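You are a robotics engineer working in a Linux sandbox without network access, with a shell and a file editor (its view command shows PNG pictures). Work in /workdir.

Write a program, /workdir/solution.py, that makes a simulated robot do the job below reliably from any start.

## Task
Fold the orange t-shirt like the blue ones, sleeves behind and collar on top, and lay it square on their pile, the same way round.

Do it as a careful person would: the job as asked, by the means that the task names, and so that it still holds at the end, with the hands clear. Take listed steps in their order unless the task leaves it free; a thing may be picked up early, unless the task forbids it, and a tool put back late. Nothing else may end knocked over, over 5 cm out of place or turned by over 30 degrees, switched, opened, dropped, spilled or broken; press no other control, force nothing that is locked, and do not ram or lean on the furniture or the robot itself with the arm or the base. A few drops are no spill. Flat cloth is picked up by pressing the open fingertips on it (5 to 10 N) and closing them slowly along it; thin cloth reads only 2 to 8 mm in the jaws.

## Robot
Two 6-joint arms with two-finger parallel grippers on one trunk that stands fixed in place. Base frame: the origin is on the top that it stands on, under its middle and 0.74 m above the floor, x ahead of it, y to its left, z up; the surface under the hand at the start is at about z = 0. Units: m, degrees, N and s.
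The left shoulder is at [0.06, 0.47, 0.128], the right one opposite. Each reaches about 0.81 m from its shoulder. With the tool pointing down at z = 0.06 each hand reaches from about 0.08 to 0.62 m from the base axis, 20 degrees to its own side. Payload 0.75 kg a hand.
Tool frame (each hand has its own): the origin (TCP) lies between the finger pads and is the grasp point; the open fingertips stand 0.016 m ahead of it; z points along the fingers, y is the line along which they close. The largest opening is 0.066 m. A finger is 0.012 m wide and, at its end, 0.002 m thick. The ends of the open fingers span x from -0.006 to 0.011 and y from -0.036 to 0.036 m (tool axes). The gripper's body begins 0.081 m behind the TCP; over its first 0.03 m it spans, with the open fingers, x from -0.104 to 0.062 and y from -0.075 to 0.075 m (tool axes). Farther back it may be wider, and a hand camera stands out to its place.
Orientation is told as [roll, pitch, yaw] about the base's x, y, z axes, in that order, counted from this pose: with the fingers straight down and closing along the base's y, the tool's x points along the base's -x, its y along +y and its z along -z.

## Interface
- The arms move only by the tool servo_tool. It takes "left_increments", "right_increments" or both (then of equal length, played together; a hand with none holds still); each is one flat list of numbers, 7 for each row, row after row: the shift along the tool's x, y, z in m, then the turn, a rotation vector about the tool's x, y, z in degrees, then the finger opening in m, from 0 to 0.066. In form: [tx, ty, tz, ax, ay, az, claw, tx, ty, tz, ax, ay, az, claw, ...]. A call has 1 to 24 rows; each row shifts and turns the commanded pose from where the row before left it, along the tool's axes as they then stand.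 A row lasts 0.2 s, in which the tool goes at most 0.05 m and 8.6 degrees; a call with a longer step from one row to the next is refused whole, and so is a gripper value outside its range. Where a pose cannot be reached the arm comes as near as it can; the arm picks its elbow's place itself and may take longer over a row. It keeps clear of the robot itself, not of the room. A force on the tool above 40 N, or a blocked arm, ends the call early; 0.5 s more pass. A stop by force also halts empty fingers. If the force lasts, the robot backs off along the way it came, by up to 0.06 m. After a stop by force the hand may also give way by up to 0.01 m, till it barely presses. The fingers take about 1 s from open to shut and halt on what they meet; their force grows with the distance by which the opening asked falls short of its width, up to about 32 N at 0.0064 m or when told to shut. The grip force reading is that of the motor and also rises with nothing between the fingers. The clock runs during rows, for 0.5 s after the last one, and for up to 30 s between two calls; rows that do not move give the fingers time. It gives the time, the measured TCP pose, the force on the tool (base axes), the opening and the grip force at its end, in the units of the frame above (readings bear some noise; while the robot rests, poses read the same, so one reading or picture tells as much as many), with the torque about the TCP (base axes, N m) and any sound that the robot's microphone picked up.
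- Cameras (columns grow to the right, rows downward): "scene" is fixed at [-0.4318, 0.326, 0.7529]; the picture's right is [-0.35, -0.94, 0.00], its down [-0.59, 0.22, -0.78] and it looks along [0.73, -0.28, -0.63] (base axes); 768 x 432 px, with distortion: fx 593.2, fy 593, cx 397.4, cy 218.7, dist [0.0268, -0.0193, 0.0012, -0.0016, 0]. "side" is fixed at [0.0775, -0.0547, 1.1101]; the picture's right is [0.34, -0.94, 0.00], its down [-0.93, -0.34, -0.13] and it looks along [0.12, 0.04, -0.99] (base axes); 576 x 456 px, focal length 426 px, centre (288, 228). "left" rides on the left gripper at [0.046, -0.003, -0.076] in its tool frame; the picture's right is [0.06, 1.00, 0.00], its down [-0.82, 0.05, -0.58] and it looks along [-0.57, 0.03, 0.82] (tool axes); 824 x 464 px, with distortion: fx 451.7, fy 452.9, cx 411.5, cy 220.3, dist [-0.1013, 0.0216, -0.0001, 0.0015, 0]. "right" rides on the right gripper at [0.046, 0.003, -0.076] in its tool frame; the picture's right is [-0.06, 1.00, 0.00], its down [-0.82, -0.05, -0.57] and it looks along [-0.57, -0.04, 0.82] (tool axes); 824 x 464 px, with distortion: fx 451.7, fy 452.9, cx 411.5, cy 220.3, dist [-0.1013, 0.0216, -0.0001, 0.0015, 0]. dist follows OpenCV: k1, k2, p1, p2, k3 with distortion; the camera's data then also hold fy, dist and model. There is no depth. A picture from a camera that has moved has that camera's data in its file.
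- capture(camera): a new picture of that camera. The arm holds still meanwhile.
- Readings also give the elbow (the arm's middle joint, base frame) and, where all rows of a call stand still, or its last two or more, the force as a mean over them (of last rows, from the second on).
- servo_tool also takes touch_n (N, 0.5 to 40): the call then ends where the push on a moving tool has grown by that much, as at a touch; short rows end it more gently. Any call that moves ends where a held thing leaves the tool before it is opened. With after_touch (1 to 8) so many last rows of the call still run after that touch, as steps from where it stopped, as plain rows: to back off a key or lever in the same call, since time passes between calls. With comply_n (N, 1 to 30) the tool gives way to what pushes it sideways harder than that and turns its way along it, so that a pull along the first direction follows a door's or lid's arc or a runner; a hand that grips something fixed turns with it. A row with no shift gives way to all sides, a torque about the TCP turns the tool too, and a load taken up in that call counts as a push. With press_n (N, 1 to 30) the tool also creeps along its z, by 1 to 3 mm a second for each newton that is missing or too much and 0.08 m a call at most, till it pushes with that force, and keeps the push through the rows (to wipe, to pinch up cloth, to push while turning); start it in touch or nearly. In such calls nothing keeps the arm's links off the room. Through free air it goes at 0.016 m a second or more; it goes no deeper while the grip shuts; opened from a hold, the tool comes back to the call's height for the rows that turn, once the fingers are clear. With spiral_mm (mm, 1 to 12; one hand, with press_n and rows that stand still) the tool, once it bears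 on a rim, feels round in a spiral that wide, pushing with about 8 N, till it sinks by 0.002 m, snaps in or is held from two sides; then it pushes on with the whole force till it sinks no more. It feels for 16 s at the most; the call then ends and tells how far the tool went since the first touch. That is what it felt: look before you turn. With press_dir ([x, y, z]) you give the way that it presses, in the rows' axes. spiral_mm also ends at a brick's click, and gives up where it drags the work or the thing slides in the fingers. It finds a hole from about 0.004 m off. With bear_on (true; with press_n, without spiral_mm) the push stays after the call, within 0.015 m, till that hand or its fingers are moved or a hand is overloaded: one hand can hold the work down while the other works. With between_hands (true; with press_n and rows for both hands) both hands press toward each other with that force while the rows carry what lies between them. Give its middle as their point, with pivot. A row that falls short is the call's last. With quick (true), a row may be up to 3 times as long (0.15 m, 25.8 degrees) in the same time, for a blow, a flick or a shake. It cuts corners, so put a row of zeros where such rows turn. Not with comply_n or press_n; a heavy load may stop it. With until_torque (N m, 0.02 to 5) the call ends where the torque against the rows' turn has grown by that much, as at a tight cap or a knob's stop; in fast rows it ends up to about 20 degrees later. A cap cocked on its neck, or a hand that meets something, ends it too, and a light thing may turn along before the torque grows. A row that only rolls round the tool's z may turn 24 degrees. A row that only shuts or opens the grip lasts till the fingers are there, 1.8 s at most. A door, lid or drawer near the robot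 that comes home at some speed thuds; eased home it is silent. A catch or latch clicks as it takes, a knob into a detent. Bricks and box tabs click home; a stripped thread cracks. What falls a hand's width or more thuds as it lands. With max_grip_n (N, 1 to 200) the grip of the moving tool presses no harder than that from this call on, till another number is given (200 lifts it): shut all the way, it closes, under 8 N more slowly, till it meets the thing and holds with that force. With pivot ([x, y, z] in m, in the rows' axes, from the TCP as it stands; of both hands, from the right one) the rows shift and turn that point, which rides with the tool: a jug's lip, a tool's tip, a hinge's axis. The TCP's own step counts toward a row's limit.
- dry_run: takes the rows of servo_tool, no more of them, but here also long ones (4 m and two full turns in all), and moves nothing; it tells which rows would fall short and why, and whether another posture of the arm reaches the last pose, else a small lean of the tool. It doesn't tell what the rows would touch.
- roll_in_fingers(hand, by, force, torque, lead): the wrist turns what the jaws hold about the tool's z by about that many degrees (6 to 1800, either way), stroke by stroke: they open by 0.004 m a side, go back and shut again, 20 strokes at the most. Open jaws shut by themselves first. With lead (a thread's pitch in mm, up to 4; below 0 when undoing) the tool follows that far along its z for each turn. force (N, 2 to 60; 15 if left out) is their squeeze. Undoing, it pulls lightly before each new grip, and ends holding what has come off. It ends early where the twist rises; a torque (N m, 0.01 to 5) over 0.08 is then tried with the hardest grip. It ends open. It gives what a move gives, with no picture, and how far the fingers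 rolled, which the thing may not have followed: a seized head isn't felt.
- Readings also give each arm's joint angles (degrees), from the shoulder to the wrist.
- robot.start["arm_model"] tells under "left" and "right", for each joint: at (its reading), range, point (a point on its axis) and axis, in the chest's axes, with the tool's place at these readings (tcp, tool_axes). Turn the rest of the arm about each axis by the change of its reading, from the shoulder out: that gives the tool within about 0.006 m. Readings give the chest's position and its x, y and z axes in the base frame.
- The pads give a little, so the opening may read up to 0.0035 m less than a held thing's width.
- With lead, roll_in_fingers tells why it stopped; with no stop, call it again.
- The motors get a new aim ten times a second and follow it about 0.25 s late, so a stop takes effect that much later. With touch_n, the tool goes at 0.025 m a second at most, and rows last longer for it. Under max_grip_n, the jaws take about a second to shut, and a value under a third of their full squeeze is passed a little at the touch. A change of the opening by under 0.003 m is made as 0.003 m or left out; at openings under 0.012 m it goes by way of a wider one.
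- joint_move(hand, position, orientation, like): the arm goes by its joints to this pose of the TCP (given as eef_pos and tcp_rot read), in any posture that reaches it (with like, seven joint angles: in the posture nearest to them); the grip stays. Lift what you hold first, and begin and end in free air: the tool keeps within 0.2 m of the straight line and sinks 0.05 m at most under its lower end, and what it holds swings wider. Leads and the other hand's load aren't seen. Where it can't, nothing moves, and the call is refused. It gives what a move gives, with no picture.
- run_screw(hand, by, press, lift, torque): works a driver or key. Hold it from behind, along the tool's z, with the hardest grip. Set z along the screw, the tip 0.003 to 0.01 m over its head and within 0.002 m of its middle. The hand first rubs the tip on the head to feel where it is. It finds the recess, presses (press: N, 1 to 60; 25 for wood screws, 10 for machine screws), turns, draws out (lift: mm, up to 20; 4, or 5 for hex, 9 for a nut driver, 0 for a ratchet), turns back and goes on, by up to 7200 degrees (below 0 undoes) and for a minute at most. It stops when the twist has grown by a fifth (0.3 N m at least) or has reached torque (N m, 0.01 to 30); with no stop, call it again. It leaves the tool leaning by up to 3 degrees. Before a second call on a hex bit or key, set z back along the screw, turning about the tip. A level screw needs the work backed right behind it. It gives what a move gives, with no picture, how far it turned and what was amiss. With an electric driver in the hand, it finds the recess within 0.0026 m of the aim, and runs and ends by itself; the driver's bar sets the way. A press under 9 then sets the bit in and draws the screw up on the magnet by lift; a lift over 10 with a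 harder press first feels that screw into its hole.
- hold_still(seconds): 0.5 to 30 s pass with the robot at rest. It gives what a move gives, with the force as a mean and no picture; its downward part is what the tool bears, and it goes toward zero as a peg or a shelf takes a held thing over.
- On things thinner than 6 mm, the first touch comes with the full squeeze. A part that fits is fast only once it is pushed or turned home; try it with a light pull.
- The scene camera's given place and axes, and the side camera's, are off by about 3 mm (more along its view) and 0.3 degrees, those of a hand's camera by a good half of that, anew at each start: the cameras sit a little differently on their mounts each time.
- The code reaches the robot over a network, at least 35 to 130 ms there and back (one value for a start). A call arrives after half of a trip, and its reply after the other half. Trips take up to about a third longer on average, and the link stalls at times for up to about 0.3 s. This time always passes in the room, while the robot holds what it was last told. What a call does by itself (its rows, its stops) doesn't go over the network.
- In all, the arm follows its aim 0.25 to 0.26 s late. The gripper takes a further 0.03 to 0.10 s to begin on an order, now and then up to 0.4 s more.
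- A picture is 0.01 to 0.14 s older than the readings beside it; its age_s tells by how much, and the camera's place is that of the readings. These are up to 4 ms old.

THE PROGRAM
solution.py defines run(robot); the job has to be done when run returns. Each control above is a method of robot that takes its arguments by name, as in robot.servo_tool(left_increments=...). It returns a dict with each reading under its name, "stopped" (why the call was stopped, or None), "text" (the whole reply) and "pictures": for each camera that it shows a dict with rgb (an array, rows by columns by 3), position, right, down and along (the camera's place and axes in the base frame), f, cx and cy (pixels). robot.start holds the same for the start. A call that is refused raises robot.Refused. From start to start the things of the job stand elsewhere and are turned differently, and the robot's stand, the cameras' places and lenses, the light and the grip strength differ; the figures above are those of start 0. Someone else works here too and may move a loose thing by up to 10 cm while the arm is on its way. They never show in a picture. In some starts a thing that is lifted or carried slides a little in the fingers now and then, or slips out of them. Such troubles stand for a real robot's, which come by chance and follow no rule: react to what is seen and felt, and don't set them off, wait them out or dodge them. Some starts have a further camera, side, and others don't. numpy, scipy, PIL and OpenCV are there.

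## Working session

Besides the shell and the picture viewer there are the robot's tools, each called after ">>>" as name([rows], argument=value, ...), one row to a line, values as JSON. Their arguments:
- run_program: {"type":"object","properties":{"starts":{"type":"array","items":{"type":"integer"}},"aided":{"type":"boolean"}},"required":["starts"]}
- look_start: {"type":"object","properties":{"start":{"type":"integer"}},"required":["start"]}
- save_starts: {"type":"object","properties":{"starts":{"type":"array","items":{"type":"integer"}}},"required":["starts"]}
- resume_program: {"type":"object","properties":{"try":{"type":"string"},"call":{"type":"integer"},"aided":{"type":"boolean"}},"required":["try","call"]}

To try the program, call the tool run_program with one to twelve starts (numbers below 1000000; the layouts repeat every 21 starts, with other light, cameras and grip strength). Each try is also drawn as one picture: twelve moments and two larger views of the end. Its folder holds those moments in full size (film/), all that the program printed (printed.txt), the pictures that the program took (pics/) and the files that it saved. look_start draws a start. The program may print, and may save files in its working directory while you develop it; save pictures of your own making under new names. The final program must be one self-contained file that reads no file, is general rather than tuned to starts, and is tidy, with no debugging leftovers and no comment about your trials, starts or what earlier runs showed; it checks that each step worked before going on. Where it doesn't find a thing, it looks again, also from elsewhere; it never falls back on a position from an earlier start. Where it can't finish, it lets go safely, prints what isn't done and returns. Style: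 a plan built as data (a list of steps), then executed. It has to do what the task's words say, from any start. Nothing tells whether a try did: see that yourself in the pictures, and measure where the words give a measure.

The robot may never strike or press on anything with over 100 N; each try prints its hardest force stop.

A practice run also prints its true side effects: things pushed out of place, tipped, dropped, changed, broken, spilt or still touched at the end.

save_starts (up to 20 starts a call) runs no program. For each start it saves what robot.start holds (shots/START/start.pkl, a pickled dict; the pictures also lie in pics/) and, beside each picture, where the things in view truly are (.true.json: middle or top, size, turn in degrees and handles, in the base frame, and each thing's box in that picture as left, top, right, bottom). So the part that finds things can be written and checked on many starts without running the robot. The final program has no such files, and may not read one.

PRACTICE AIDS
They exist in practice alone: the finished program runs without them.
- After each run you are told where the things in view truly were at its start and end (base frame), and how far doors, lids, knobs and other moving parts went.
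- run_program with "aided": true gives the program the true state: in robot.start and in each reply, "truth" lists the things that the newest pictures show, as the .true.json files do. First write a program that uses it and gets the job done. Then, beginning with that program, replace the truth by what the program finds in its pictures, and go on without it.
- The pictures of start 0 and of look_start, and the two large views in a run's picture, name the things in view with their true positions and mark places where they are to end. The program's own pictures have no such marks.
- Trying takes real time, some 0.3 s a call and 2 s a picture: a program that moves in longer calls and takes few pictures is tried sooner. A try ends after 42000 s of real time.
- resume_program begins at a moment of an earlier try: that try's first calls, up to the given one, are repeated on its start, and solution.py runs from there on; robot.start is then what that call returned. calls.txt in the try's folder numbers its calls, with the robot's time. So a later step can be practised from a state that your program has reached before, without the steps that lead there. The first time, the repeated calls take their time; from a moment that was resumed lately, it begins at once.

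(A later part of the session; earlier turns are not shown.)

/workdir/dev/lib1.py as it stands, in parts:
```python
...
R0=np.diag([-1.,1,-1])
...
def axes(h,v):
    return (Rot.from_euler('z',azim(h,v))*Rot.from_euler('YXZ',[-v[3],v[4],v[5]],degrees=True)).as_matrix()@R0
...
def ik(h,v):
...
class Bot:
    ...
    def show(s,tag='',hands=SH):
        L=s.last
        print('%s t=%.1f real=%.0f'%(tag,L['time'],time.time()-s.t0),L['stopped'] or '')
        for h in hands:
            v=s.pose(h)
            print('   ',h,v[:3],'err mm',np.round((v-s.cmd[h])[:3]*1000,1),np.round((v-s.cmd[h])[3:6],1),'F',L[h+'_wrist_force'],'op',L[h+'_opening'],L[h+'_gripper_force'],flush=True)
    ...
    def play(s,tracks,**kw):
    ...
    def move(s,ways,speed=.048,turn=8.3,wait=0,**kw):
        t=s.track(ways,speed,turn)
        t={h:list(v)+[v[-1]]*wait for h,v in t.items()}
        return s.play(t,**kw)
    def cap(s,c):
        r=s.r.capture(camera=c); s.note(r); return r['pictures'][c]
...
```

```bash
cd /workdir; cat > dev/logwrap.py <<'E'
import pickle, time
class Logged:
    """development only: records each call and reply"""
    STD=('time:','left_','right_','chest','left joints','right joints')
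    def __init__(s,r): s._r=r; s.start=r.start; s.Refused=r.Refused; s._n=0; s._f=open('log.pkl','wb'); s._w('start',{},r.start)
    def _w(s,name,kw,rep):
        d={k:v for k,v in rep.items() if k!='pictures'} if isinstance(rep,dict) else rep
        if isinstance(rep,dict) and rep.get('pictures'):
            import cv2
            d['pictures']={c:{k:(v if k!='rgb' else cv2.imencode('.png',v)[1]) for k,v in p.items()} for c,p in rep['pictures'].items()}
        pickle.dump((s._n,name,kw,d),s._f); s._f.flush()
    def __getattr__(s,name):
        f=getattr(s._r,name)
        def g(**kw):
            try: rep=f(**kw)
            except s.Refused as e:
                print('  #%d %s REFUSED %s'%(s._n+1,name,e)); raise
            s._n+=1; s._w(name,kw,rep)
            ex=[l for l in rep['text'].split('\n') if not l.startswith(s.STD)]
            if ex and name!='capture': print('  #%d %s: %s'%(s._n,name,' | '.join(ex)),flush=True)
            return rep
        return g
E
cat dev/logwrap.py dev/lib1.py > solution.py; cat >> solution.py <<'E'
def V(p,t,s=0,o=0,l=0): return np.array([*p,t,l,s,o],float)
def run(robot):
    robot=Logged(robot)
    b=Bot(robot); L=['left']
    b.move({'left':[V([.42,.3,.06],0,0,.045)]}); b.show('above',L)
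    r=robot.dry_run(left_increments=[0,0,0,0,0,0,.045]); print({k:v for k,v in r.items()})
    r=robot.dry_run(left_increments=[-1.,0,0,0,0,0,.045]); print({k:v for k,v in r.items()})
    b.move({'left':[V([.42,.3,.025],0,0,.045)]}); b.show('near',L)
    b.play({'left':[b.cmd['left']]*5},press_n=7); b.show('pressed',L); print({k:v for k,v in b.last.items() if k!='text'})
    b.play({'left':[np.r_[b.cmd['left'][:6],0]]},press_n=7); b.show('closed',L)
    b.move({'left':[V([.42,.3,.1],0,0,.045)]}); b.show('up',L)
    b.move({'left':[V([.42,.3,.04],0,0,.045)]}); b.show('down',L)
    b.play({'left':[V([.42,.3,.04-.005*k],0,0,.045) for k in range(1,10)]},touch_n=6); b.show('touch',L)
    b.play({'left':[np.r_[b.cmd['left'][:6],0]]}); b.show('closed',L)
    b.move({'left':[V([.42,.3,.1],0,0,.045)]}); b.show('up',L)
    v=V([.42,.3,.1],0,0,.045)
    b.last=robot.joint_move(hand='left',position=list(v[:3]),orientation=list(Rot.from_matrix(axes('left',v)@R0).as_euler('xyz',degrees=True))); b.cmd['left']=v; b.show('jm',L)
    b.move({'left':[V([.42,.3,.03],0,0,.045)]}); b.show('down',L)
    for z in (.02,.015,.01,.005,0,-.005):
        b.move({'left':[V([.42,.3,z],0,0,.045)]}); b.show('z%.3f'%z,L)
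    b.cap('left')
    b.play({'left':[np.r_[b.cmd['left'][:6],0]]}); b.show('closed',L)
    b.move({'left':[V([.42,.3,.1],0,0,.045)]}); b.show('up',L)
    b.move({'left':[V([.24,.22,.6],80,0,.0)]}); b.show('high',L)
    b.move({'left':[V([.52,-.12,.12],54,0,.0)]}); b.show('far',L)
    b.move({'left':[V([.52,-.12,.2],80,0,.0)]}); b.show('far2',L)
    b.move({'left':[V([.3,.42,.35],20,o=.066)]}); b.show('back',L)
    for v in (V([.25,.2,.4],0,0,.066),V([.3,.25,.45],10,0,.066),V([.3,.25,.4],-10,0,.066),V([.3,.25,.4],0,90,.066),V([.3,.25,.4],0,-90,.066),V([.3,.2,.4],0,170,.066)):
        print(ik('left',v))
        b.move({'left':[v]}); b.show('view',L); b.cap('left')
    b.move({'left':[V([.3,.42,.35],20,o=.066)]}); b.show('back',L)
    for v in (V([.25,-.2,.4],0,0,.066),V([.3,-.15,.4],10,0,.066),V([.3,-.2,.35],0,0,.0)):
        print(ik('right',v))
        b.move({'right':[v]}); b.show('view',['right']); b.cap('right')
    b.move({'right':[V([.45,.05,.05],30,0,.045)]}); b.show('far',['right'])
    for z in (.02,.015,.01,.005,0,-.005,-.01):
        b.move({'right':[V([.45,.05,z],30,0,.045)]}); b.show('z%.3f'%z,['right'])
    b.cap('right'); b.cap('side'); b.cap('scene')
    b.play({'right':[np.r_[b.cmd['right'][:6],0]]}); b.show('closed',['right'])
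    b.move({'right':[V([.45,.05,.1],30,0,.045)]}); b.show('far',['right'])
E
```

```text
(no output)
```

>>> run_program(starts=[0,2,4,8,11,12,13,14,15,16,18,19], aided=true)

```text
start 0: the program ran to its end; ended at 78 s after 59 calls; force stops 1, the hardest at 50 N; side effects: none; picture: runs/005_start0/film.png
truly, at the start (base frame, m): orange t-shirt middle [0.158, 0.187, 0.028], its own corners (two of the hem, then the upper outer ends) [[0.125, 0.147, 0.002], [0.131, 0.208, 0.002], [0.089, 0.219, 0.01], [0.189, 0.125, 0.001]], the middle of its top edge [0.211, 0.22, 0.016], 20% lying open; folded blue t-shirt middle [0.259, -0.218, 0.031], turned -107.0 degrees; folded blue t-shirt middle [0.258, -0.214, 0.01], turned -109.0 degrees; shallow washing basket middle [0.48, 0.65, 0.03], turned -90.0 degrees
truly, at the end (base frame, m): orange t-shirt middle [0.158, 0.187, 0.028], its own corners (two of the hem, then the upper outer ends) [[0.125, 0.147, 0.002], [0.131, 0.208, 0.002], [0.089, 0.219, 0.01], [0.189, 0.125, 0.001]], the middle of its top edge [0.211, 0.22, 0.016], 20% lying open; folded blue t-shirt middle [0.259, -0.218, 0.031], turned -107.0 degrees; folded blue t-shirt middle [0.258, -0.214, 0.01], turned -109.0 degrees; shallow washing basket middle [0.48, 0.65, 0.03], turned -90.0 degrees
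.008 m and 1.0 degrees) | stops so far: 1, the hardest at 50 N
view t=62.9 real=53 
    right [ 0.251 -0.205  0.396] err mm [ 1.  -5.4 -4. ] [-0.4 -0.6 -0.4] F [-4.8, -9.7, -11.5] op 0.066 0.1
[ 53.13   15.639  33.534   0.    120.827   0.594]
  #43 servo_tool: stops so far: 1, the hardest at 50 N
view t=64.2 real=55 
    right [ 0.299 -0.156  0.395] err mm [-0.7 -5.7 -5.1] [-0.6 -0.7 -0.2] F [-5.1, -5.8, -7.2] op 0.066 0.0
[ 48.366   6.043  58.291   0.    115.667   0.556]
  #45 servo_tool: stops so far: 1, the hardest at 50 N
view t=66.0 real=58 
    right [ 0.302 -0.202  0.341] err mm [ 2.1 -1.8 -8.7] [-0.7 -0.8 -0.1] F [7.3, 9.5, 8.7] op 0.0 22.5
  #47 servo_tool: stops so far: 1, the hardest at 50 N
far t=69.2 real=61 
    right [0.46  0.036 0.037] err mm [  9.8 -13.8 -13.4] [-1.3 -0.7  0.7] F [-8.1, -10.6, 0.8] op 0.0454 0.1
  #48 servo_tool: stops so far: 1, the hardest at 50 N
z0.020 t=70.1 real=62 
    right [0.462 0.04  0.019] err mm [12.3 -9.9 -0.7] [-0.2 -0.7  0.5] F [-1.2, -2.3, 9.4] op 0.0454 0.0
  #49 servo_tool: stops so far: 1, the hardest at 50 N
z0.015 t=70.9 real=63 
    right [0.463 0.041 0.019] err mm [13.  -9.3  4.3] [ 0.2 -0.7  0.6] F [0.3, 0.3, 13.5] op 0.0454 0.1
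  #50 servo_tool: stops so far: 1, the hardest at 50 N
z0.010 t=71.7 real=63 
    right [0.463 0.041 0.019] err mm [13.1 -9.2  9.2] [ 0.6 -0.8  0.6] F [-1.0, -1.1, 15.9] op 0.0454 0.1
  #51 servo_tool: stops so far: 1, the hardest at 50 N
z0.005 t=72.5 real=64 
    right [0.463 0.042 0.019] err mm [13.4 -8.5 14.4] [ 0.9 -0.8  0.6] F [-8.5, -9.9, 18.6] op 0.0454 0.1
  #52 servo_tool: stops so far: 1, the hardest at 50 N
z0.000 t=73.4 real=65 
    right [0.464 0.042 0.019] err mm [14.1 -7.7 19.3] [ 1.3 -0.7  0.7] F [-5.0, -6.5, 21.0] op 0.0454 0.0
  #53 servo_tool: stops so far: 1, the hardest at 50 N
z-0.005 t=74.2 real=66 
    right [0.465 0.043 0.019] err mm [14.8 -6.7 24.3] [ 1.8 -0.8  0.6] F [-7.8, -9.5, 23.0] op 0.0454 0.1
  #54 servo_tool: stops so far: 1, the hardest at 50 N
z-0.010 t=75.0 real=66 
    right [0.465 0.044 0.019] err mm [15.4 -5.8 29.3] [ 2.2 -0.8  0.6] F [-12.8, -15.8, 26.7] op 0.0454 0.0
  #58 servo_tool: stops so far: 1, the hardest at 50 N
closed t=76.8 real=70 
    right [0.479 0.035 0.019] err mm [ 29.4 -14.5  29. ] [ 2.6 -1.   1.2] F [-10.0, -17.8, 24.2] op 0.0 22.8
  #59 servo_tool: stops so far: 1, the hardest at 50 N
far t=78.3 real=71 
    right [0.458 0.038 0.07 ] err mm [  8.1 -12.1 -29.7] [-2.5 -0.5  0.6] F [0.7, -0.3, -4.9] op 0.0452 0.0

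start 2: the program ran to its end; ended at 77 s after 59 calls; force stops 2, the hardest at 48 N; side effects: none; picture: runs/005_start2/film.png
truly, at the start (base frame, m): orange t-shirt middle [0.147, 0.06, 0.028], its own corners (two of the hem, then the upper outer ends) [[0.117, 0.018, 0.002], [0.117, 0.08, 0.002], [0.075, 0.087, 0.01], [0.182, 0.001, 0.001]], the middle of its top edge [0.196, 0.098, 0.015], 20% lying open; folded blue t-shirt middle [0.207, -0.188, 0.031], turned -96.0 degrees; folded blue t-shirt middle [0.206, -0.19, 0.01], turned -99.0 degrees; shallow washing basket middle [0.43, 0.6, 0.03], turned -90.0 degrees
truly, at the end (base frame, m): orange t-shirt middle [0.147, 0.06, 0.028], its own corners (two of the hem, then the upper outer ends) [[0.117, 0.018, 0.002], [0.117, 0.08, 0.002], [0.075, 0.087, 0.01], [0.182, 0.001, 0.001]], the middle of its top edge [0.196, 0.098, 0.015], 20% lying open; folded blue t-shirt middle [0.207, -0.188, 0.031], turned -96.0 degrees; folded blue t-shirt middle [0.206, -0.19, 0.01], turned -99.0 degrees; shallow washing basket middle [0.43, 0.6, 0.03], turned -90.0 degrees
785   0.576]
  #41 servo_tool: stops so far: 2, the hardest at 48 N
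view t=62.2 real=52 
    right [ 0.249 -0.2    0.395] err mm [-1.4  0.  -5.5] [-0.5 -1.  -0.5] F [-4.9, -8.3, -12.4] op 0.066 0.0
[ 53.13   15.639  33.534   0.    120.827   0.594]
  #43 servo_tool: stops so far: 2, the hardest at 48 N
view t=63.3 real=54 
    right [ 0.296 -0.148  0.396] err mm [-3.6  1.7 -4.2] [-1.  -0.8 -0.2] F [-7.7, -9.4, -13.6] op 0.066 0.1
[ 48.366   6.043  58.291   0.    115.667   0.556]
  #45 servo_tool: stops so far: 2, the hardest at 48 N
view t=65.0 real=56 
    right [ 0.301 -0.195  0.347] err mm [ 1.2  4.7 -3.4] [-0.6 -0.8  0.2] F [8.1, 10.0, 9.9] op 0.0 25.8
  #47 servo_tool: stops so far: 2, the hardest at 48 N
far t=67.8 real=60 
    right [0.454 0.04  0.042] err mm [  4.1 -10.2  -8.1] [-1.7 -0.5  0.7] F [-10.5, -14.6, 1.1] op 0.0455 0.1
  #48 servo_tool: stops so far: 2, the hardest at 48 N
z0.020 t=68.7 real=60 
    right [0.457 0.044 0.019] err mm [ 6.6 -6.1 -0.7] [-0.4 -0.5  0.8] F [2.6, 2.1, 3.9] op 0.0455 0.0
  #49 servo_tool: stops so far: 2, the hardest at 48 N
z0.015 t=69.5 real=61 
    right [0.457 0.045 0.018] err mm [ 6.8 -5.1  2.8] [-0.2 -0.5  0.8] F [-1.6, -2.1, 7.0] op 0.0452 0.0
  #50 servo_tool: stops so far: 2, the hardest at 48 N
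z0.010 t=70.2 real=62 
    right [0.458 0.046 0.018] err mm [ 7.6 -3.6  7.8] [ 0.3 -0.5  0.9] F [-0.3, -1.7, 9.0] op 0.0452 0.0
  #51 servo_tool: stops so far: 2, the hardest at 48 N
z0.005 t=71.0 real=63 
    right [0.458 0.047 0.018] err mm [ 8.3 -2.7 12.7] [ 0.7 -0.5  0.9] F [0.0, -1.1, 12.3] op 0.0452 0.0
  #52 servo_tool: stops so far: 2, the hardest at 48 N
z0.000 t=71.8 real=63 
    right [0.459 0.048 0.018] err mm [ 8.7 -1.7 17.6] [ 1.1 -0.5  0.8] F [-2.8, -6.7, 14.9] op 0.0452 0.0
  #53 servo_tool: stops so far: 2, the hardest at 48 N
z-0.005 t=72.6 real=64 
    right [0.459 0.049 0.018] err mm [ 9.4 -0.8 22.6] [ 1.4 -0.4  0.9] F [-6.4, -9.3, 19.0] op 0.0452 0.0
  #54 servo_tool: stops so far: 2, the hardest at 48 N
z-0.010 t=73.4 real=64 
    right [0.46  0.051 0.018] err mm [10.2  0.7 27.5] [ 1.9 -0.4  0.9] F [-6.0, -10.2, 20.4] op 0.0452 0.1
  #58 servo_tool: stops so far: 2, the hardest at 48 N
closed t=75.1 real=68 
    right [0.442 0.065 0.017] err mm [-7.7 15.3 26.5] [ 2.2 -0.4  0.6] F [-11.2, -9.8, 18.7] op 0.0 23.0
  #59 servo_tool: stops so far: 2, the hardest at 48 N
far t=76.5 real=69 
    right [0.45  0.043 0.073] err mm [  0.   -6.7 -27. ] [-2.7 -0.6  0.7] F [-0.9, -0.9, -6.0] op 0.045 0.0

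start 4: the program ran to its end; ended at 73 s after 59 calls; force stops 1, the hardest at 47 N; side effects: none; picture: runs/005_start4/film.png
truly, at the start (base frame, m): orange t-shirt middle [0.069, 0.162, 0.028], its own corners (two of the hem, then the upper outer ends) [[0.037, 0.122, 0.002], [0.041, 0.184, 0.002], [-0.001, 0.193, 0.01], [0.102, 0.102, 0.001]], the middle of its top edge [0.121, 0.197, 0.015], 20% lying open; folded blue t-shirt middle [0.099, -0.216, 0.031], turned -107.0 degrees; folded blue t-shirt middle [0.097, -0.212, 0.01], turned -109.0 degrees
truly, at the end (base frame, m): orange t-shirt middle [0.069, 0.162, 0.028], its own corners (two of the hem, then the upper outer ends) [[0.037, 0.122, 0.002], [0.041, 0.184, 0.002], [-0.001, 0.193, 0.01], [0.102, 0.102, 0.001]], the middle of its top edge [0.121, 0.197, 0.015], 20% lying open; shallow washing basket middle [0.43, 0.65, 0.03], turned -90.0 degrees; folded blue t-shirt middle [0.099, -0.216, 0.031], turned -107.0 degrees; folded blue t-shirt middle [0.097, -0.212, 0.01], turned -109.0 degrees
 0.005 m and 1.0 degrees) | stops so far: 1, the hardest at 47 N
view t=59.5 real=52 
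    right [ 0.25  -0.204  0.397] err mm [ 0.2 -3.7 -3.4] [-0.  -0.8 -0.4] F [-5.6, -7.9, -11.4] op 0.0661 0.0
[ 53.13   15.639  33.534   0.    120.827   0.594]
  #43 servo_tool: stops so far: 1, the hardest at 47 N
view t=60.5 real=54 
    right [ 0.3   -0.155  0.396] err mm [ 0.3 -5.  -4. ] [-0.7 -0.7 -0.1] F [-7.5, -9.2, -13.2] op 0.0661 0.1
[ 48.366   6.043  58.291   0.    115.667   0.556]
  #45 servo_tool: stops so far: 1, the hardest at 47 N
view t=62.1 real=56 
    right [ 0.302 -0.2    0.344] err mm [ 2.2  0.5 -6.1] [-0.4 -0.7  0. ] F [7.6, 9.1, 8.7] op 0.0 18.9
  #47 servo_tool: stops so far: 1, the hardest at 47 N
far t=65.2 real=59 
    right [0.457 0.038 0.042] err mm [  7.1 -11.5  -7.8] [-1.  -0.6  0.8] F [-9.4, -14.7, 0.7] op 0.0458 0.2
  #48 servo_tool: stops so far: 1, the hardest at 47 N
z0.020 t=65.9 real=60 
    right [0.459 0.042 0.021] err mm [ 9.2 -8.5  1.1] [-0.1 -0.6  0.8] F [2.9, 1.3, 9.9] op 0.0458 0.0
  #49 servo_tool: stops so far: 1, the hardest at 47 N
z0.015 t=66.7 real=61 
    right [0.46  0.043 0.021] err mm [ 9.8 -7.5  6. ] [ 0.3 -0.6  0.8] F [0.5, 1.3, 13.0] op 0.0455 0.0
  #50 servo_tool: stops so far: 1, the hardest at 47 N
z0.010 t=67.4 real=61 
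    right [0.461 0.044 0.021] err mm [10.6 -6.3 11.3] [ 0.9 -0.5  0.8] F [-2.2, -3.9, 13.8] op 0.0455 0.2
  #51 servo_tool: stops so far: 1, the hardest at 47 N
z0.005 t=68.2 real=62 
    right [0.461 0.044 0.021] err mm [10.9 -5.5 16.1] [ 1.2 -0.5  0.7] F [-4.8, -6.4, 16.3] op 0.0455 0.1
  #52 servo_tool: stops so far: 1, the hardest at 47 N
z0.000 t=68.9 real=63 
    right [0.462 0.046 0.021] err mm [11.7 -4.4 20.9] [ 1.6 -0.5  0.7] F [-5.1, -6.4, 20.5] op 0.0455 0.1
  #53 servo_tool: stops so far: 1, the hardest at 47 N
z-0.005 t=69.7 real=63 
    right [0.462 0.046 0.021] err mm [12.2 -3.5 26.1] [ 2.  -0.5  0.7] F [-7.6, -11.7, 23.4] op 0.0455 0.0
  #54 servo_tool: stops so far: 1, the hardest at 47 N
z-0.010 t=70.4 real=64 
    right [0.463 0.048 0.021] err mm [12.8 -2.4 30.9] [ 2.3 -0.4  0.7] F [-9.3, -12.6, 24.4] op 0.0455 0.0
  #58 servo_tool: stops so far: 1, the hardest at 47 N
closed t=71.9 real=67 
    right [0.445 0.062 0.02 ] err mm [-5.4 12.4 30.3] [ 2.5 -0.3  0.2] F [-17.1, -16.5, 23.0] op 0.0 15.5
  #59 servo_tool: stops so far: 1, the hardest at 47 N
far t=73.3 real=68 
    right [0.454 0.039 0.074] err mm [  4.  -11.  -25.5] [-2.1 -0.5  0.5] F [-0.6, 0.4, -5.0] op 0.0451 0.1

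start 8: the program ran to its end; ended at 77 s after 59 calls; force stops 2, the hardest at 43 N; side effects: none; picture: runs/005_start8/film.png
truly, at the start (base frame, m): orange t-shirt middle [0.148, 0.184, 0.028], its own corners (two of the hem, then the upper outer ends) [[0.115, 0.145, 0.002], [0.121, 0.206, 0.002], [0.079, 0.217, 0.01], [0.178, 0.121, 0.001]], the middle of its top edge [0.201, 0.217, 0.016], 20% lying open; folded blue t-shirt middle [0.199, -0.216, 0.031], turned -62.0 degrees; folded blue t-shirt middle [0.196, -0.217, 0.01], turned -65.0 degrees
truly, at the end (base frame, m): orange t-shirt middle [0.148, 0.184, 0.028], its own corners (two of the hem, then the upper outer ends) [[0.115, 0.145, 0.002], [0.121, 0.206, 0.002], [0.079, 0.217, 0.01], [0.178, 0.121, 0.001]], the middle of its top edge [0.201, 0.217, 0.016], 20% lying open; folded blue t-shirt middle [0.199, -0.216, 0.031], turned -62.0 degrees; folded blue t-shirt middle [0.196, -0.217, 0.01], turned -65.0 degrees
    126.785   0.576]
  #41 servo_tool: stops so far: 2, the hardest at 43 N
view t=62.3 real=53 
    right [ 0.248 -0.199  0.395] err mm [-2.3  0.9 -5.4] [-0.4 -1.1 -0.5] F [-5.4, -7.0, -9.3] op 0.066 0.0
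[ 53.13   15.639  33.534   0.    120.827   0.594]
  #43 servo_tool: stops so far: 2, the hardest at 43 N
view t=63.5 real=55 
    right [ 0.295 -0.148  0.398] err mm [-5.3  1.5 -2.3] [-0.8 -1.2 -0.8] F [-7.9, -9.2, -11.4] op 0.066 0.1
[ 48.366   6.043  58.291   0.    115.667   0.556]
  #45 servo_tool: stops so far: 2, the hardest at 43 N
view t=65.2 real=57 
    right [ 0.3   -0.196  0.345] err mm [ 0.4  4.5 -4.8] [-0.4 -1.  -0.3] F [6.2, 7.9, 8.1] op 0.0 23.4
  #47 servo_tool: stops so far: 2, the hardest at 43 N
far t=68.4 real=61 
    right [0.453 0.04  0.042] err mm [ 3.1 -9.6 -8.3] [-1.  -0.8  1.1] F [-9.3, -12.2, 1.6] op 0.0455 0.0
  #48 servo_tool: stops so far: 2, the hardest at 43 N
z0.020 t=69.2 real=62 
    right [0.456 0.044 0.019] err mm [ 5.7 -6.  -0.9] [-0.2 -0.9  1.1] F [2.2, 0.4, 3.5] op 0.0455 0.1
  #49 servo_tool: stops so far: 2, the hardest at 43 N
z0.015 t=70.0 real=62 
    right [0.456 0.044 0.014] err mm [ 5.8 -6.  -1.4] [-0.1 -0.9  1.1] F [1.4, 0.2, 3.6] op 0.0455 0.1
  #50 servo_tool: stops so far: 2, the hardest at 43 N
z0.010 t=70.8 real=63 
    right [0.456 0.044 0.009] err mm [ 5.8 -5.6 -0.8] [-0.1 -0.9  1.1] F [1.4, 0.1, 4.7] op 0.0455 0.1
  #51 servo_tool: stops so far: 2, the hardest at 43 N
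z0.005 t=71.6 real=64 
    right [0.456 0.045 0.009] err mm [ 6.4 -5.1  4.1] [ 0.3 -0.8  1.1] F [0.1, 0.6, 8.0] op 0.0455 0.0
  #52 servo_tool: stops so far: 2, the hardest at 43 N
z0.000 t=72.4 real=64 
    right [0.457 0.046 0.009] err mm [ 6.8 -4.1  9. ] [ 0.6 -0.8  1.2] F [-8.0, -11.0, 10.8] op 0.0455 0.1
  #53 servo_tool: stops so far: 2, the hardest at 43 N
z-0.005 t=73.2 real=65 
    right [0.459 0.048 0.009] err mm [ 8.5 -2.3 13.8] [ 1.1 -0.8  1.3] F [-10.5, -14.0, 13.3] op 0.0455 0.1
  #54 servo_tool: stops so far: 2, the hardest at 43 N
z-0.010 t=74.0 real=65 
    right [0.46  0.049 0.009] err mm [ 9.7 -1.  18.9] [ 1.7 -0.8  1.3] F [-8.4, -12.7, 18.2] op 0.0455 0.0
  #58 servo_tool: stops so far: 2, the hardest at 43 N
closed t=75.8 real=69 
    right [0.477 0.036 0.008] err mm [ 27.4 -13.8  17.7] [ 1.6 -1.   1.6] F [-5.5, -15.1, 13.7] op 0.0 25.8
  #59 servo_tool: stops so far: 2, the hardest at 43 N
far t=77.2 real=70 
    right [0.452 0.047 0.072] err mm [  1.8  -2.9 -27.6] [-2.3 -0.9  0.5] F [1.1, 1.5, -5.5] op 0.045 0.1

start 11: the program ran to its end; ended at 74 s after 59 calls; force stops 4, the hardest at 49 N; side effects: none; picture: runs/005_start11/film.png
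truly, at the start (base frame, m): orange t-shirt middle [0.162, 0.073, 0.028], its own corners (two of the hem, then the upper outer ends) [[0.139, 0.027, 0.002], [0.13, 0.087, 0.002], [0.087, 0.087, 0.01], [0.207, 0.02, 0.001]], the middle of its top edge [0.205, 0.118, 0.015], 20% lying open; folded blue t-shirt middle [0.254, -0.226, 0.031], turned -115.0 degrees; folded blue t-shirt middle [0.252, -0.218, 0.01], turned -118.0 degrees
truly, at the end (base frame, m): orange t-shirt middle [0.162, 0.073, 0.028], its own corners (two of the hem, then the upper outer ends) [[0.139, 0.027, 0.002], [0.13, 0.087, 0.002], [0.087, 0.087, 0.01], [0.207, 0.02, 0.001]], the middle of its top edge [0.205, 0.118, 0.015], 20% lying open; folded blue t-shirt middle [0.252, -0.218, 0.01], turned -118.0 degrees; folded blue t-shirt middle [0.254, -0.226, 0.031], turned -115.0 degrees; shallow washing basket middle [0.48, 0.55, 0.03], turned -90.0 degrees
at 49 N
view t=62.5 real=55 
    right [ 0.34  -0.224  0.325] err mm [ 39.8 -23.7 -25.1] [-3.2 -2.1 -6.3] F [10.0, 9.4, 7.2] op 0.0 22.1
  #47 servo_tool: stops so far: 3, the hardest at 49 N
far t=65.6 real=59 
    right [ 0.541 -0.04   0.021] err mm [ 90.9 -90.4 -28.8] [-2.9 -2.7 -1.2] F [-14.4, -14.0, 7.3] op 0.0454 0.1
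  #48 servo_tool: stops so far: 3, the hardest at 49 N
z0.020 t=66.3 real=60 
    right [ 0.545 -0.035  0.021] err mm [ 95.  -85.5   1. ] [-0.8 -2.8 -1.2] F [-10.6, -10.3, 28.9] op 0.0451 0.0
  #49 servo_tool: stops so far: 3, the hardest at 49 N
z0.015 t=67.1 real=60 
    right [ 0.547 -0.034  0.021] err mm [ 97.  -83.6   6.1] [ 0.2 -2.7 -1.2] F [-12.0, -11.0, 27.7] op 0.0451 0.1
  #50 servo_tool: stops so far: 3, the hardest at 49 N
z0.010 t=67.9 real=61 
    right [ 0.547 -0.033  0.021] err mm [ 97.5 -83.1  10.9] [ 0.4 -2.6 -1.1] F [-9.6, -8.9, 32.4] op 0.0448 0.0
  #51 servo_tool: stops so far: 3, the hardest at 49 N
z0.005 t=68.6 real=61 
    right [ 0.548 -0.033  0.021] err mm [ 98.2 -82.6  15.9] [ 0.9 -2.6 -1.1] F [-9.8, -11.1, 35.5] op 0.0448 0.0
  #52 servo_tool: stops so far: 4, the hardest at 49 N | stopped in row 1 (right hand): the force on the tool passed its limit at 47 N (the readings are from after the stop); the commanded pose is now the measured one
STOPPED stopped in row 1 (right hand): the force on the tool passed its limit at 47 N (the readings are from after the stop); the commanded pose is now the measured one
z0.000 t=69.6 real=62 stopped in row 1 (right hand): the force on the tool passed its limit at 47 N (the readings are from after the stop); the commanded pose is now the measured one
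    right [ 0.549 -0.032  0.021] err mm [0. 0. 0.] [0. 0. 0.] F [2.6, 4.3, 5.5] op 0.0451 0.1
  #53 servo_tool: stops so far: 4, the hardest at 49 N
z-0.005 t=70.9 real=63 
    right [0.51  0.011 0.021] err mm [ 60.2 -39.4  26.5] [ 2.5 -1.1  1. ] F [-0.6, -17.4, 11.7] op 0.0437 0.0
  #54 servo_tool: stops so far: 4, the hardest at 49 N
z-0.010 t=71.7 real=64 
    right [0.505 0.016 0.022] err mm [ 55.4 -34.   31.6] [ 2.7 -0.9  0.8] F [5.0, -10.4, 16.6] op 0.0437 0.0
  #58 servo_tool: stops so far: 4, the hardest at 49 N
closed t=73.1 real=67 
    right [0.487 0.032 0.02 ] err mm [ 37.3 -17.6  29.9] [ 2.7 -1.   1. ] F [-3.1, -14.6, 13.9] op 0.0 22.5
  #59 servo_tool: stops so far: 4, the hardest at 49 N
far t=74.4 real=68 
    right [0.445 0.05  0.085] err mm [ -5.5  -0.1 -15.4] [-1.6 -0.2 -0.5] F [-0.2, 1.9, -6.1] op 0.0448 0.1

start 12: the program ran to its end; ended at 78 s after 59 calls; force stops 2, the hardest at 44 N; side effects: none; picture: runs/005_start12/film.png
truly, at the start (base frame, m): orange t-shirt middle [0.187, 0.094, 0.028], its own corners (two of the hem, then the upper outer ends) [[0.145, 0.065, 0.002], [0.167, 0.123, 0.002], [0.129, 0.144, 0.01], [0.2, 0.027, 0.001]], the middle of its top edge [0.247, 0.113, 0.015], 20% lying open; shallow washing basket middle [0.43, 0.6, 0.03], turned -90.0 degrees; folded blue t-shirt middle [0.071, -0.226, 0.031], turned -111.0 degrees
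truly, at the end (base frame, m): orange t-shirt middle [0.187, 0.094, 0.028], its own corners (two of the hem, then the upper outer ends) [[0.145, 0.065, 0.002], [0.167, 0.123, 0.002], [0.129, 0.144, 0.01], [0.2, 0.027, 0.001]], the middle of its top edge [0.247, 0.113, 0.015], 20% lying open; shallow washing basket middle [0.43, 0.6, 0.03], turned -90.0 degrees
 126.785   0.576]
  #41 servo_tool: stops so far: 2, the hardest at 44 N
view t=62.7 real=53 
    right [ 0.248 -0.2    0.395] err mm [-2.1  0.5 -5.1] [-0.4 -1.1 -0.4] F [-4.9, -8.9, -10.6] op 0.0661 0.1
[ 53.13   15.639  33.534   0.    120.827   0.594]
  #43 servo_tool: stops so far: 2, the hardest at 44 N
view t=63.9 real=55 
    right [ 0.297 -0.148  0.396] err mm [-3.4  1.7 -3.7] [-1.1 -1.2 -0.4] F [-5.7, -9.7, -12.3] op 0.0661 0.0
[ 48.366   6.043  58.291   0.    115.667   0.556]
  #45 servo_tool: stops so far: 2, the hardest at 44 N
view t=65.6 real=57 
    right [ 0.301 -0.195  0.344] err mm [ 0.8  5.3 -5.6] [-0.9 -0.8 -0.2] F [7.2, 9.5, 7.1] op 0.0 23.4
  #47 servo_tool: stops so far: 2, the hardest at 44 N
far t=68.8 real=61 
    right [0.453 0.043 0.041] err mm [ 3.2 -6.9 -8.6] [-1.4 -0.7  0.8] F [-8.6, -13.1, 1.0] op 0.046 0.1
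  #48 servo_tool: stops so far: 2, the hardest at 44 N
z0.020 t=69.6 real=61 
    right [0.454 0.045 0.018] err mm [ 4.4 -4.9 -2. ] [-0.6 -0.6  0.8] F [1.9, 0.2, 2.6] op 0.046 0.0
  #49 servo_tool: stops so far: 2, the hardest at 44 N
z0.015 t=70.4 real=62 
    right [0.455 0.046 0.017] err mm [ 5.1 -4.   2.4] [-0.3 -0.6  0.8] F [0.1, -0.5, 6.7] op 0.046 0.0
  #50 servo_tool: stops so far: 2, the hardest at 44 N
z0.010 t=71.2 real=62 
    right [0.456 0.047 0.017] err mm [ 5.6 -3.   7.2] [ 0.2 -0.6  0.8] F [1.3, 1.1, 11.7] op 0.0456 0.0
  #51 servo_tool: stops so far: 2, the hardest at 44 N
z0.005 t=72.0 real=64 
    right [0.456 0.048 0.017] err mm [ 6.2 -2.1 12.2] [ 0.6 -0.6  0.8] F [-4.8, -5.8, 13.5] op 0.0456 0.0
  #52 servo_tool: stops so far: 2, the hardest at 44 N
z0.000 t=72.8 real=64 
    right [0.457 0.049 0.017] err mm [ 7.  -1.  17.3] [ 0.9 -0.6  0.8] F [-7.2, -9.0, 15.1] op 0.0456 0.1
  #53 servo_tool: stops so far: 2, the hardest at 44 N
z-0.005 t=73.7 real=65 
    right [0.458 0.05  0.017] err mm [ 7.8  0.3 22.3] [ 1.5 -0.6  0.9] F [-6.1, -8.6, 19.7] op 0.0456 0.0
  #54 servo_tool: stops so far: 2, the hardest at 44 N
z-0.010 t=74.5 real=65 
    right [0.459 0.051 0.017] err mm [ 8.9  1.4 27.2] [ 2.  -0.6  0.9] F [-4.6, -5.6, 20.8] op 0.0456 0.1
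  #58 servo_tool: stops so far: 2, the hardest at 44 N
closed t=76.2 real=69 
    right [0.478 0.037 0.017] err mm [ 27.6 -12.7  26.5] [ 2.1 -1.   1.5] F [-7.8, -15.6, 19.6] op 0.0 23.2
  #59 servo_tool: stops so far: 2, the hardest at 44 N
far t=77.7 real=70 
    right [0.453 0.043 0.073] err mm [  3.1  -6.8 -27.4] [-2.7 -0.7  1. ] F [2.1, -0.3, -5.5] op 0.0445 0.1

start 13: the program ran to its end; ended at 74 s after 59 calls; force stops 2, the hardest at 45 N; side effects: none; picture: runs/005_start13/film.png
truly, at the start (base frame, m): orange t-shirt middle [0.134, 0.122, 0.028], its own corners (two of the hem, then the upper outer ends) [[0.088, 0.099, 0.002], [0.118, 0.153, 0.002], [0.083, 0.179, 0.01], [0.137, 0.053, 0.001]], the middle of its top edge [0.196, 0.132, 0.015], 20% lying open; folded blue t-shirt middle [0.179, -0.214, 0.031], turned -117.0 degrees; folded blue t-shirt middle [0.177, -0.205, 0.01], turned -120.0 degrees; shallow washing basket middle [0.43, 0.65, 0.03], turned -90.0 degrees
truly, at the end (base frame, m): orange t-shirt middle [0.134, 0.122, 0.028], its own corners (two of the hem, then the upper outer ends) [[0.088, 0.099, 0.002], [0.118, 0.153, 0.002], [0.083, 0.179, 0.01], [0.137, 0.053, 0.001]], the middle of its top edge [0.196, 0.132, 0.015], 20% lying open; folded blue t-shirt middle [0.177, -0.205, 0.01], turned -120.0 degrees; folded blue t-shirt middle [0.179, -0.214, 0.031], turned -117.0 degrees; shallow washing basket middle [0.43, 0.65, 0.03], turned -90.0 degrees
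y 0.005 m and 1.0 degrees) | stops so far: 2, the hardest at 45 N
view t=60.5 real=53 
    right [ 0.252 -0.203  0.395] err mm [ 1.9 -3.1 -5. ] [-0.3 -0.7 -0.3] F [-6.3, -9.4, -12.2] op 0.066 0.1
[ 53.13   15.639  33.534   0.    120.827   0.594]
  #43 servo_tool: stops so far: 2, the hardest at 45 N
view t=61.8 real=55 
    right [ 0.302 -0.151  0.395] err mm [ 1.6 -0.7 -4.7] [-0.5 -0.7 -0.2] F [-1.6, -1.4, -1.9] op 0.066 0.1
[ 48.366   6.043  58.291   0.    115.667   0.556]
  #45 servo_tool: stops so far: 2, the hardest at 45 N
view t=63.5 real=58 
    right [ 0.303 -0.199  0.343] err mm [ 3.3  0.9 -6.8] [-0.7 -0.7  0.1] F [8.4, 10.7, 10.5] op 0.0 22.9
  #47 servo_tool: stops so far: 2, the hardest at 45 N
far t=66.1 real=61 
    right [0.457 0.038 0.041] err mm [  7.2 -12.3  -8.9] [-1.4 -0.4  0.5] F [-10.2, -13.6, -0.5] op 0.0451 0.1
  #48 servo_tool: stops so far: 2, the hardest at 45 N
z0.020 t=66.9 real=61 
    right [0.46  0.042 0.021] err mm [ 9.9 -8.   0.9] [-0.3 -0.4  0.5] F [1.1, 0.3, 9.5] op 0.045 0.1
  #49 servo_tool: stops so far: 2, the hardest at 45 N
z0.015 t=67.6 real=62 
    right [0.461 0.043 0.021] err mm [10.5 -7.2  6. ] [ 0.1 -0.3  0.7] F [0.6, 0.2, 13.1] op 0.045 0.1
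  #50 servo_tool: stops so far: 2, the hardest at 45 N
z0.010 t=68.4 real=63 
    right [0.461 0.043 0.021] err mm [10.8 -6.5 11. ] [ 0.5 -0.3  0.7] F [-0.8, -1.0, 14.9] op 0.0449 0.0
  #51 servo_tool: stops so far: 2, the hardest at 45 N
z0.005 t=69.2 real=63 
    right [0.461 0.044 0.021] err mm [11.2 -5.7 16. ] [ 0.8 -0.3  0.7] F [-3.3, -4.2, 18.0] op 0.0449 0.0
  #52 servo_tool: stops so far: 2, the hardest at 45 N
z0.000 t=69.9 real=64 
    right [0.462 0.045 0.021] err mm [11.6 -5.3 20.9] [ 1.1 -0.3  0.7] F [-5.6, -9.4, 20.6] op 0.0449 0.1
  #53 servo_tool: stops so far: 2, the hardest at 45 N
z-0.005 t=70.7 real=65 
    right [0.462 0.046 0.021] err mm [12.3 -4.1 25.9] [ 1.5 -0.3  0.7] F [-7.6, -12.0, 24.0] op 0.0449 0.1
  #54 servo_tool: stops so far: 2, the hardest at 45 N
z-0.010 t=71.5 real=65 
    right [0.463 0.047 0.021] err mm [12.8 -3.1 30.7] [ 1.9 -0.3  0.7] F [-11.7, -15.4, 26.4] op 0.0449 0.0
  #58 servo_tool: stops so far: 2, the hardest at 45 N
closed t=73.0 real=68 
    right [0.445 0.061 0.02 ] err mm [-5.  11.5 30.3] [ 2.4 -0.4  0.4] F [-10.4, -8.5, 25.7] op 0.0 25.5
  #59 servo_tool: stops so far: 2, the hardest at 45 N
far t=74.4 real=69 
    right [0.454 0.04  0.071] err mm [  4.   -9.6 -28.8] [-2.5 -0.5  0.7] F [0.9, -0.2, -6.0] op 0.0447 0.0

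start 14: the program ran to its end; ended at 77 s after 59 calls; force stops 2, the hardest at 46 N; side effects: none; picture: runs/005_start14/film.png
truly, at the start (base frame, m): orange t-shirt middle [0.112, 0.142, 0.028], its own corners (two of the hem, then the upper outer ends) [[0.091, 0.095, 0.002], [0.08, 0.155, 0.002], [0.037, 0.154, 0.01], [0.159, 0.091, 0.001]], the middle of its top edge [0.154, 0.189, 0.016], 20% lying open; shallow washing basket middle [0.43, 0.6, 0.03], turned -90.0 degrees; folded blue t-shirt middle [0.151, -0.202, 0.031], turned -63.0 degrees; folded blue t-shirt middle [0.147, -0.204, 0.01], turned -65.0 degrees
truly, at the end (base frame, m): orange t-shirt middle [0.112, 0.142, 0.028], its own corners (two of the hem, then the upper outer ends) [[0.091, 0.095, 0.002], [0.08, 0.155, 0.002], [0.037, 0.154, 0.01], [0.159, 0.091, 0.001]], the middle of its top edge [0.154, 0.189, 0.016], 20% lying open; folded blue t-shirt middle [0.151, -0.202, 0.031], turned -63.0 degrees; folded blue t-shirt middle [0.147, -0.204, 0.01], turned -65.0 degrees; shallow washing basket middle [0.43, 0.6, 0.03], turned -90.0 degrees
 stops so far: 1, the hardest at 46 N
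view t=65.4 real=57 
    right [ 0.301 -0.2    0.341] err mm [ 1.1  0.3 -8.7] [-0.8 -0.9  0. ] F [7.5, 9.9, 8.4] op 0.0 15.9
  #47 servo_tool: stops so far: 1, the hardest at 46 N
far t=68.1 real=60 
    right [0.454 0.034 0.038] err mm [  3.8 -16.5 -11.8] [-1.4 -0.5  0.7] F [-8.4, -11.8, 1.0] op 0.0453 0.1
  #48 servo_tool: stops so far: 1, the hardest at 46 N
z0.020 t=68.9 real=61 
    right [0.457 0.038 0.017] err mm [  6.7 -12.   -2.7] [-0.5 -0.5  0.6] F [-2.9, -3.0, 9.0] op 0.0453 0.1
  #49 servo_tool: stops so far: 1, the hardest at 46 N
z0.015 t=69.7 real=62 
    right [0.457 0.038 0.017] err mm [  7.  -11.6   2.3] [-0.3 -0.5  0.6] F [-7.2, -9.5, 11.8] op 0.0453 0.1
  #50 servo_tool: stops so far: 1, the hardest at 46 N
z0.010 t=70.5 real=62 
    right [0.458 0.039 0.017] err mm [  7.6 -10.9   7.2] [-0.1 -0.5  0.6] F [-10.1, -12.7, 15.2] op 0.0453 0.0
  #51 servo_tool: stops so far: 1, the hardest at 46 N
z0.005 t=71.4 real=63 
    right [0.458 0.04  0.018] err mm [  8.2 -10.5  12.5] [ 0.2 -0.5  0.6] F [-12.5, -15.5, 19.3] op 0.0451 0.0
  #52 servo_tool: stops so far: 1, the hardest at 46 N
z0.000 t=72.2 real=64 
    right [0.459 0.041 0.017] err mm [ 8.8 -9.1 17.4] [ 0.7 -0.5  0.7] F [-13.2, -16.2, 22.2] op 0.0451 0.1
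  #53 servo_tool: stops so far: 1, the hardest at 46 N
z-0.005 t=73.0 real=64 
    right [0.46  0.042 0.017] err mm [ 9.6 -8.2 22.3] [ 0.9 -0.5  0.7] F [-19.7, -23.9, 25.8] op 0.0451 0.0
  #54 servo_tool: stops so far: 2, the hardest at 46 N | stopped in row 1 (right hand): the force on the tool passed its limit at 40 N (the readings are from after the stop); the commanded pose is now the measured one
STOPPED stopped in row 1 (right hand): the force on the tool passed its limit at 40 N (the readings are from after the stop); the commanded pose is now the measured one
z-0.010 t=74.0 real=65 stopped in row 1 (right hand): the force on the tool passed its limit at 40 N (the readings are from after the stop); the commanded pose is now the measured one
    right [0.46  0.043 0.017] err mm [0. 0. 0.] [0. 0. 0.] F [-0.4, -0.7, 0.0] op 0.0451 0.0
  #58 servo_tool: stops so far: 2, the hardest at 46 N
closed t=75.6 real=68 
    right [0.46  0.042 0.017] err mm [ 0.  -1.2 -0.4] [-0.3 -0.1  0.1] F [-4.0, -5.1, 0.1] op 0.0 15.9
  #59 servo_tool: stops so far: 2, the hardest at 46 N
far t=77.3 real=69 
    right [0.452 0.045 0.087] err mm [  1.7  -5.3 -13.3] [-1.2 -0.1 -0. ] F [-0.1, -0.6, -4.9] op 0.0453 0.0

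start 15: the program ran to its end; ended at 76 s after 59 calls; force stops 1, the hardest at 54 N; side effects: none; picture: runs/005_start15/film.png
truly, at the start (base frame, m): orange t-shirt middle [0.167, 0.049, 0.028], its own corners (two of the hem, then the upper outer ends) [[0.124, 0.02, 0.002], [0.145, 0.077, 0.002], [0.107, 0.098, 0.01], [0.18, -0.018, 0.001]], the middle of its top edge [0.226, 0.069, 0.016], 20% lying open; folded blue t-shirt middle [0.165, -0.236, 0.031], turned -86.0 degrees; folded blue t-shirt middle [0.166, -0.231, 0.01], turned -89.0 degrees; shallow washing basket middle [0.43, 0.6, 0.03], turned -90.0 degrees
truly, at the end (base frame, m): orange t-shirt middle [0.167, 0.049, 0.028], its own corners (two of the hem, then the upper outer ends) [[0.124, 0.02, 0.002], [0.145, 0.077, 0.002], [0.107, 0.098, 0.01], [0.18, -0.018, 0.001]], the middle of its top edge [0.226, 0.069, 0.016], 20% lying open; folded blue t-shirt middle [0.165, -0.236, 0.031], turned -86.0 degrees; folded blue t-shirt middle [0.166, -0.231, 0.01], turned -89.0 degrees; shallow washing basket middle [0.43, 0.6, 0.03], turned -90.0 degrees
5   0.576]
  #41 servo_tool: stops so far: 1, the hardest at 54 N
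view t=61.0 real=51 
    right [ 0.249 -0.203  0.395] err mm [-0.8 -3.5 -4.8] [-0.4 -1.  -0.2] F [-5.9, -8.7, -11.6] op 0.066 0.1
[ 53.13   15.639  33.534   0.    120.827   0.594]
  #43 servo_tool: stops so far: 1, the hardest at 54 N
view t=62.0 real=53 
    right [ 0.296 -0.151  0.395] err mm [-4.1 -1.  -4.7] [-1.4 -1.1  0.1] F [-7.9, -10.4, -13.3] op 0.066 0.0
[ 48.366   6.043  58.291   0.    115.667   0.556]
  #45 servo_tool: stops so far: 1, the hardest at 54 N
view t=63.8 real=55 
    right [ 0.299 -0.195  0.344] err mm [-1.3  4.9 -5.7] [-0.6 -1.  -0.1] F [6.5, 8.8, 7.3] op 0.0 23.0
  #47 servo_tool: stops so far: 1, the hardest at 54 N
far t=67.0 real=59 
    right [0.453 0.043 0.041] err mm [ 2.5 -7.2 -8.7] [-1.2 -0.8  1. ] F [-7.0, -8.4, 1.3] op 0.0455 0.1
  #48 servo_tool: stops so far: 1, the hardest at 54 N
z0.020 t=67.8 real=59 
    right [0.455 0.046 0.019] err mm [ 5.2 -3.8 -0.5] [-0.4 -0.7  1. ] F [1.2, 1.0, 6.8] op 0.0455 0.0
  #49 servo_tool: stops so far: 1, the hardest at 54 N
z0.015 t=68.7 real=60 
    right [0.456 0.047 0.019] err mm [ 5.5 -3.4  4.4] [-0.2 -0.7  1. ] F [2.3, 2.9, 12.2] op 0.0454 0.1
  #50 servo_tool: stops so far: 1, the hardest at 54 N
z0.010 t=69.5 real=61 
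    right [0.456 0.047 0.019] err mm [ 5.5 -3.4  9.4] [ 0.  -0.7  1. ] F [-0.4, -0.2, 15.5] op 0.0454 0.0
  #51 servo_tool: stops so far: 1, the hardest at 54 N
z0.005 t=70.3 real=61 
    right [0.456 0.047 0.019] err mm [ 5.6 -3.1 14.2] [ 0.5 -0.7  1.1] F [-2.1, -2.9, 16.8] op 0.0452 0.1
  #52 servo_tool: stops so far: 1, the hardest at 54 N
z0.000 t=71.1 real=62 
    right [0.456 0.048 0.019] err mm [ 5.8 -2.2 19.2] [ 0.9 -0.7  1. ] F [-4.1, -5.6, 21.1] op 0.0452 0.1
  #53 servo_tool: stops so far: 1, the hardest at 54 N
z-0.005 t=71.9 real=63 
    right [0.457 0.049 0.019] err mm [ 6.6 -1.5 24.3] [ 1.2 -0.7  1. ] F [-7.7, -11.2, 22.9] op 0.0452 0.0
  #54 servo_tool: stops so far: 1, the hardest at 54 N
z-0.010 t=72.7 real=63 
    right [0.457 0.05  0.019] err mm [ 7.2 -0.4 29.4] [ 1.7 -0.8  1. ] F [-8.8, -11.0, 28.7] op 0.0452 0.1
  #58 servo_tool: stops so far: 1, the hardest at 54 N
closed t=74.3 real=66 
    right [0.476 0.035 0.018] err mm [ 25.8 -14.7  28.4] [ 1.9 -1.   1.6] F [-12.4, -23.2, 23.6] op 0.0 26.0
  #59 servo_tool: stops so far: 1, the hardest at 54 N
far t=75.7 real=67 
    right [0.45  0.045 0.073] err mm [ -0.2  -5.4 -26.9] [-2.6 -0.7  1.1] F [-0.2, -0.5, -5.6] op 0.0455 0.1

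start 16: the program ran to its end; ended at 78 s after 59 calls; force stops 2, the hardest at 47 N; side effects: none; picture: runs/005_start16/film.png
truly, at the start (base frame, m): orange t-shirt middle [0.173, 0.164, 0.028], its own corners (two of the hem, then the upper outer ends) [[0.125, 0.145, 0.002], [0.159, 0.196, 0.002], [0.127, 0.225, 0.01], [0.171, 0.095, 0.001]], the middle of its top edge [0.235, 0.169, 0.015], 20% lying open; folded blue t-shirt middle [0.151, -0.214, 0.031], turned -59.0 degrees; folded blue t-shirt middle [0.147, -0.216, 0.01], turned -62.0 degrees; shallow washing basket middle [0.48, 0.65, 0.03], turned -90.0 degrees
truly, at the end (base frame, m): orange t-shirt middle [0.173, 0.164, 0.028], its own corners (two of the hem, then the upper outer ends) [[0.125, 0.145, 0.002], [0.159, 0.196, 0.002], [0.127, 0.225, 0.01], [0.171, 0.095, 0.001]], the middle of its top edge [0.235, 0.169, 0.015], 20% lying open; folded blue t-shirt middle [0.151, -0.214, 0.031], turned -59.0 degrees; folded blue t-shirt middle [0.147, -0.216, 0.01], turned -62.0 degrees
85   0.576]
  #41 servo_tool: stops so far: 2, the hardest at 47 N
view t=63.0 real=54 
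    right [ 0.246 -0.202  0.395] err mm [-4.1 -2.2 -4.8] [-0.5 -0.9 -0.5] F [-5.5, -8.7, -10.9] op 0.066 0.0
[ 53.13   15.639  33.534   0.    120.827   0.594]
  #43 servo_tool: stops so far: 2, the hardest at 47 N
view t=64.2 real=55 
    right [ 0.294 -0.151  0.396] err mm [-6.  -0.9 -3.9] [-1.2 -0.8 -0.2] F [-7.1, -8.5, -12.7] op 0.066 0.0
[ 48.366   6.043  58.291   0.    115.667   0.556]
  #45 servo_tool: stops so far: 2, the hardest at 47 N
view t=65.9 real=57 
    right [ 0.299 -0.195  0.345] err mm [-1.3  5.3 -5.2] [-0.8 -0.8 -0.2] F [7.0, 10.1, 8.9] op 0.0 22.9
  #47 servo_tool: stops so far: 2, the hardest at 47 N
far t=68.6 real=61 
    right [0.453 0.041 0.042] err mm [ 2.8 -8.7 -7.7] [-1.6 -0.5  0.4] F [-11.0, -13.6, 1.1] op 0.0454 0.1
  #48 servo_tool: stops so far: 2, the hardest at 47 N
z0.020 t=69.4 real=62 
    right [0.455 0.045 0.018] err mm [ 5.3 -4.6 -1.6] [-0.7 -0.5  0.4] F [-1.2, -0.8, 6.1] op 0.0454 0.0
  #49 servo_tool: stops so far: 2, the hardest at 47 N
z0.015 t=70.2 real=62 
    right [0.456 0.046 0.019] err mm [ 5.5 -3.9  3.6] [-0.4 -0.5  0.6] F [1.2, 1.6, 10.2] op 0.0452 0.0
  #50 servo_tool: stops so far: 2, the hardest at 47 N
z0.010 t=71.0 real=63 
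    right [0.456 0.047 0.018] err mm [ 6.3 -3.   8.5] [ 0.  -0.4  0.7] F [-1.6, -3.2, 10.6] op 0.0452 0.0
  #51 servo_tool: stops so far: 2, the hardest at 47 N
z0.005 t=71.9 real=64 
    right [0.457 0.048 0.018] err mm [ 6.7 -2.  13.4] [ 0.4 -0.5  0.6] F [-0.8, -4.1, 14.7] op 0.0452 0.0
  #52 servo_tool: stops so far: 2, the hardest at 47 N
z0.000 t=72.7 real=65 
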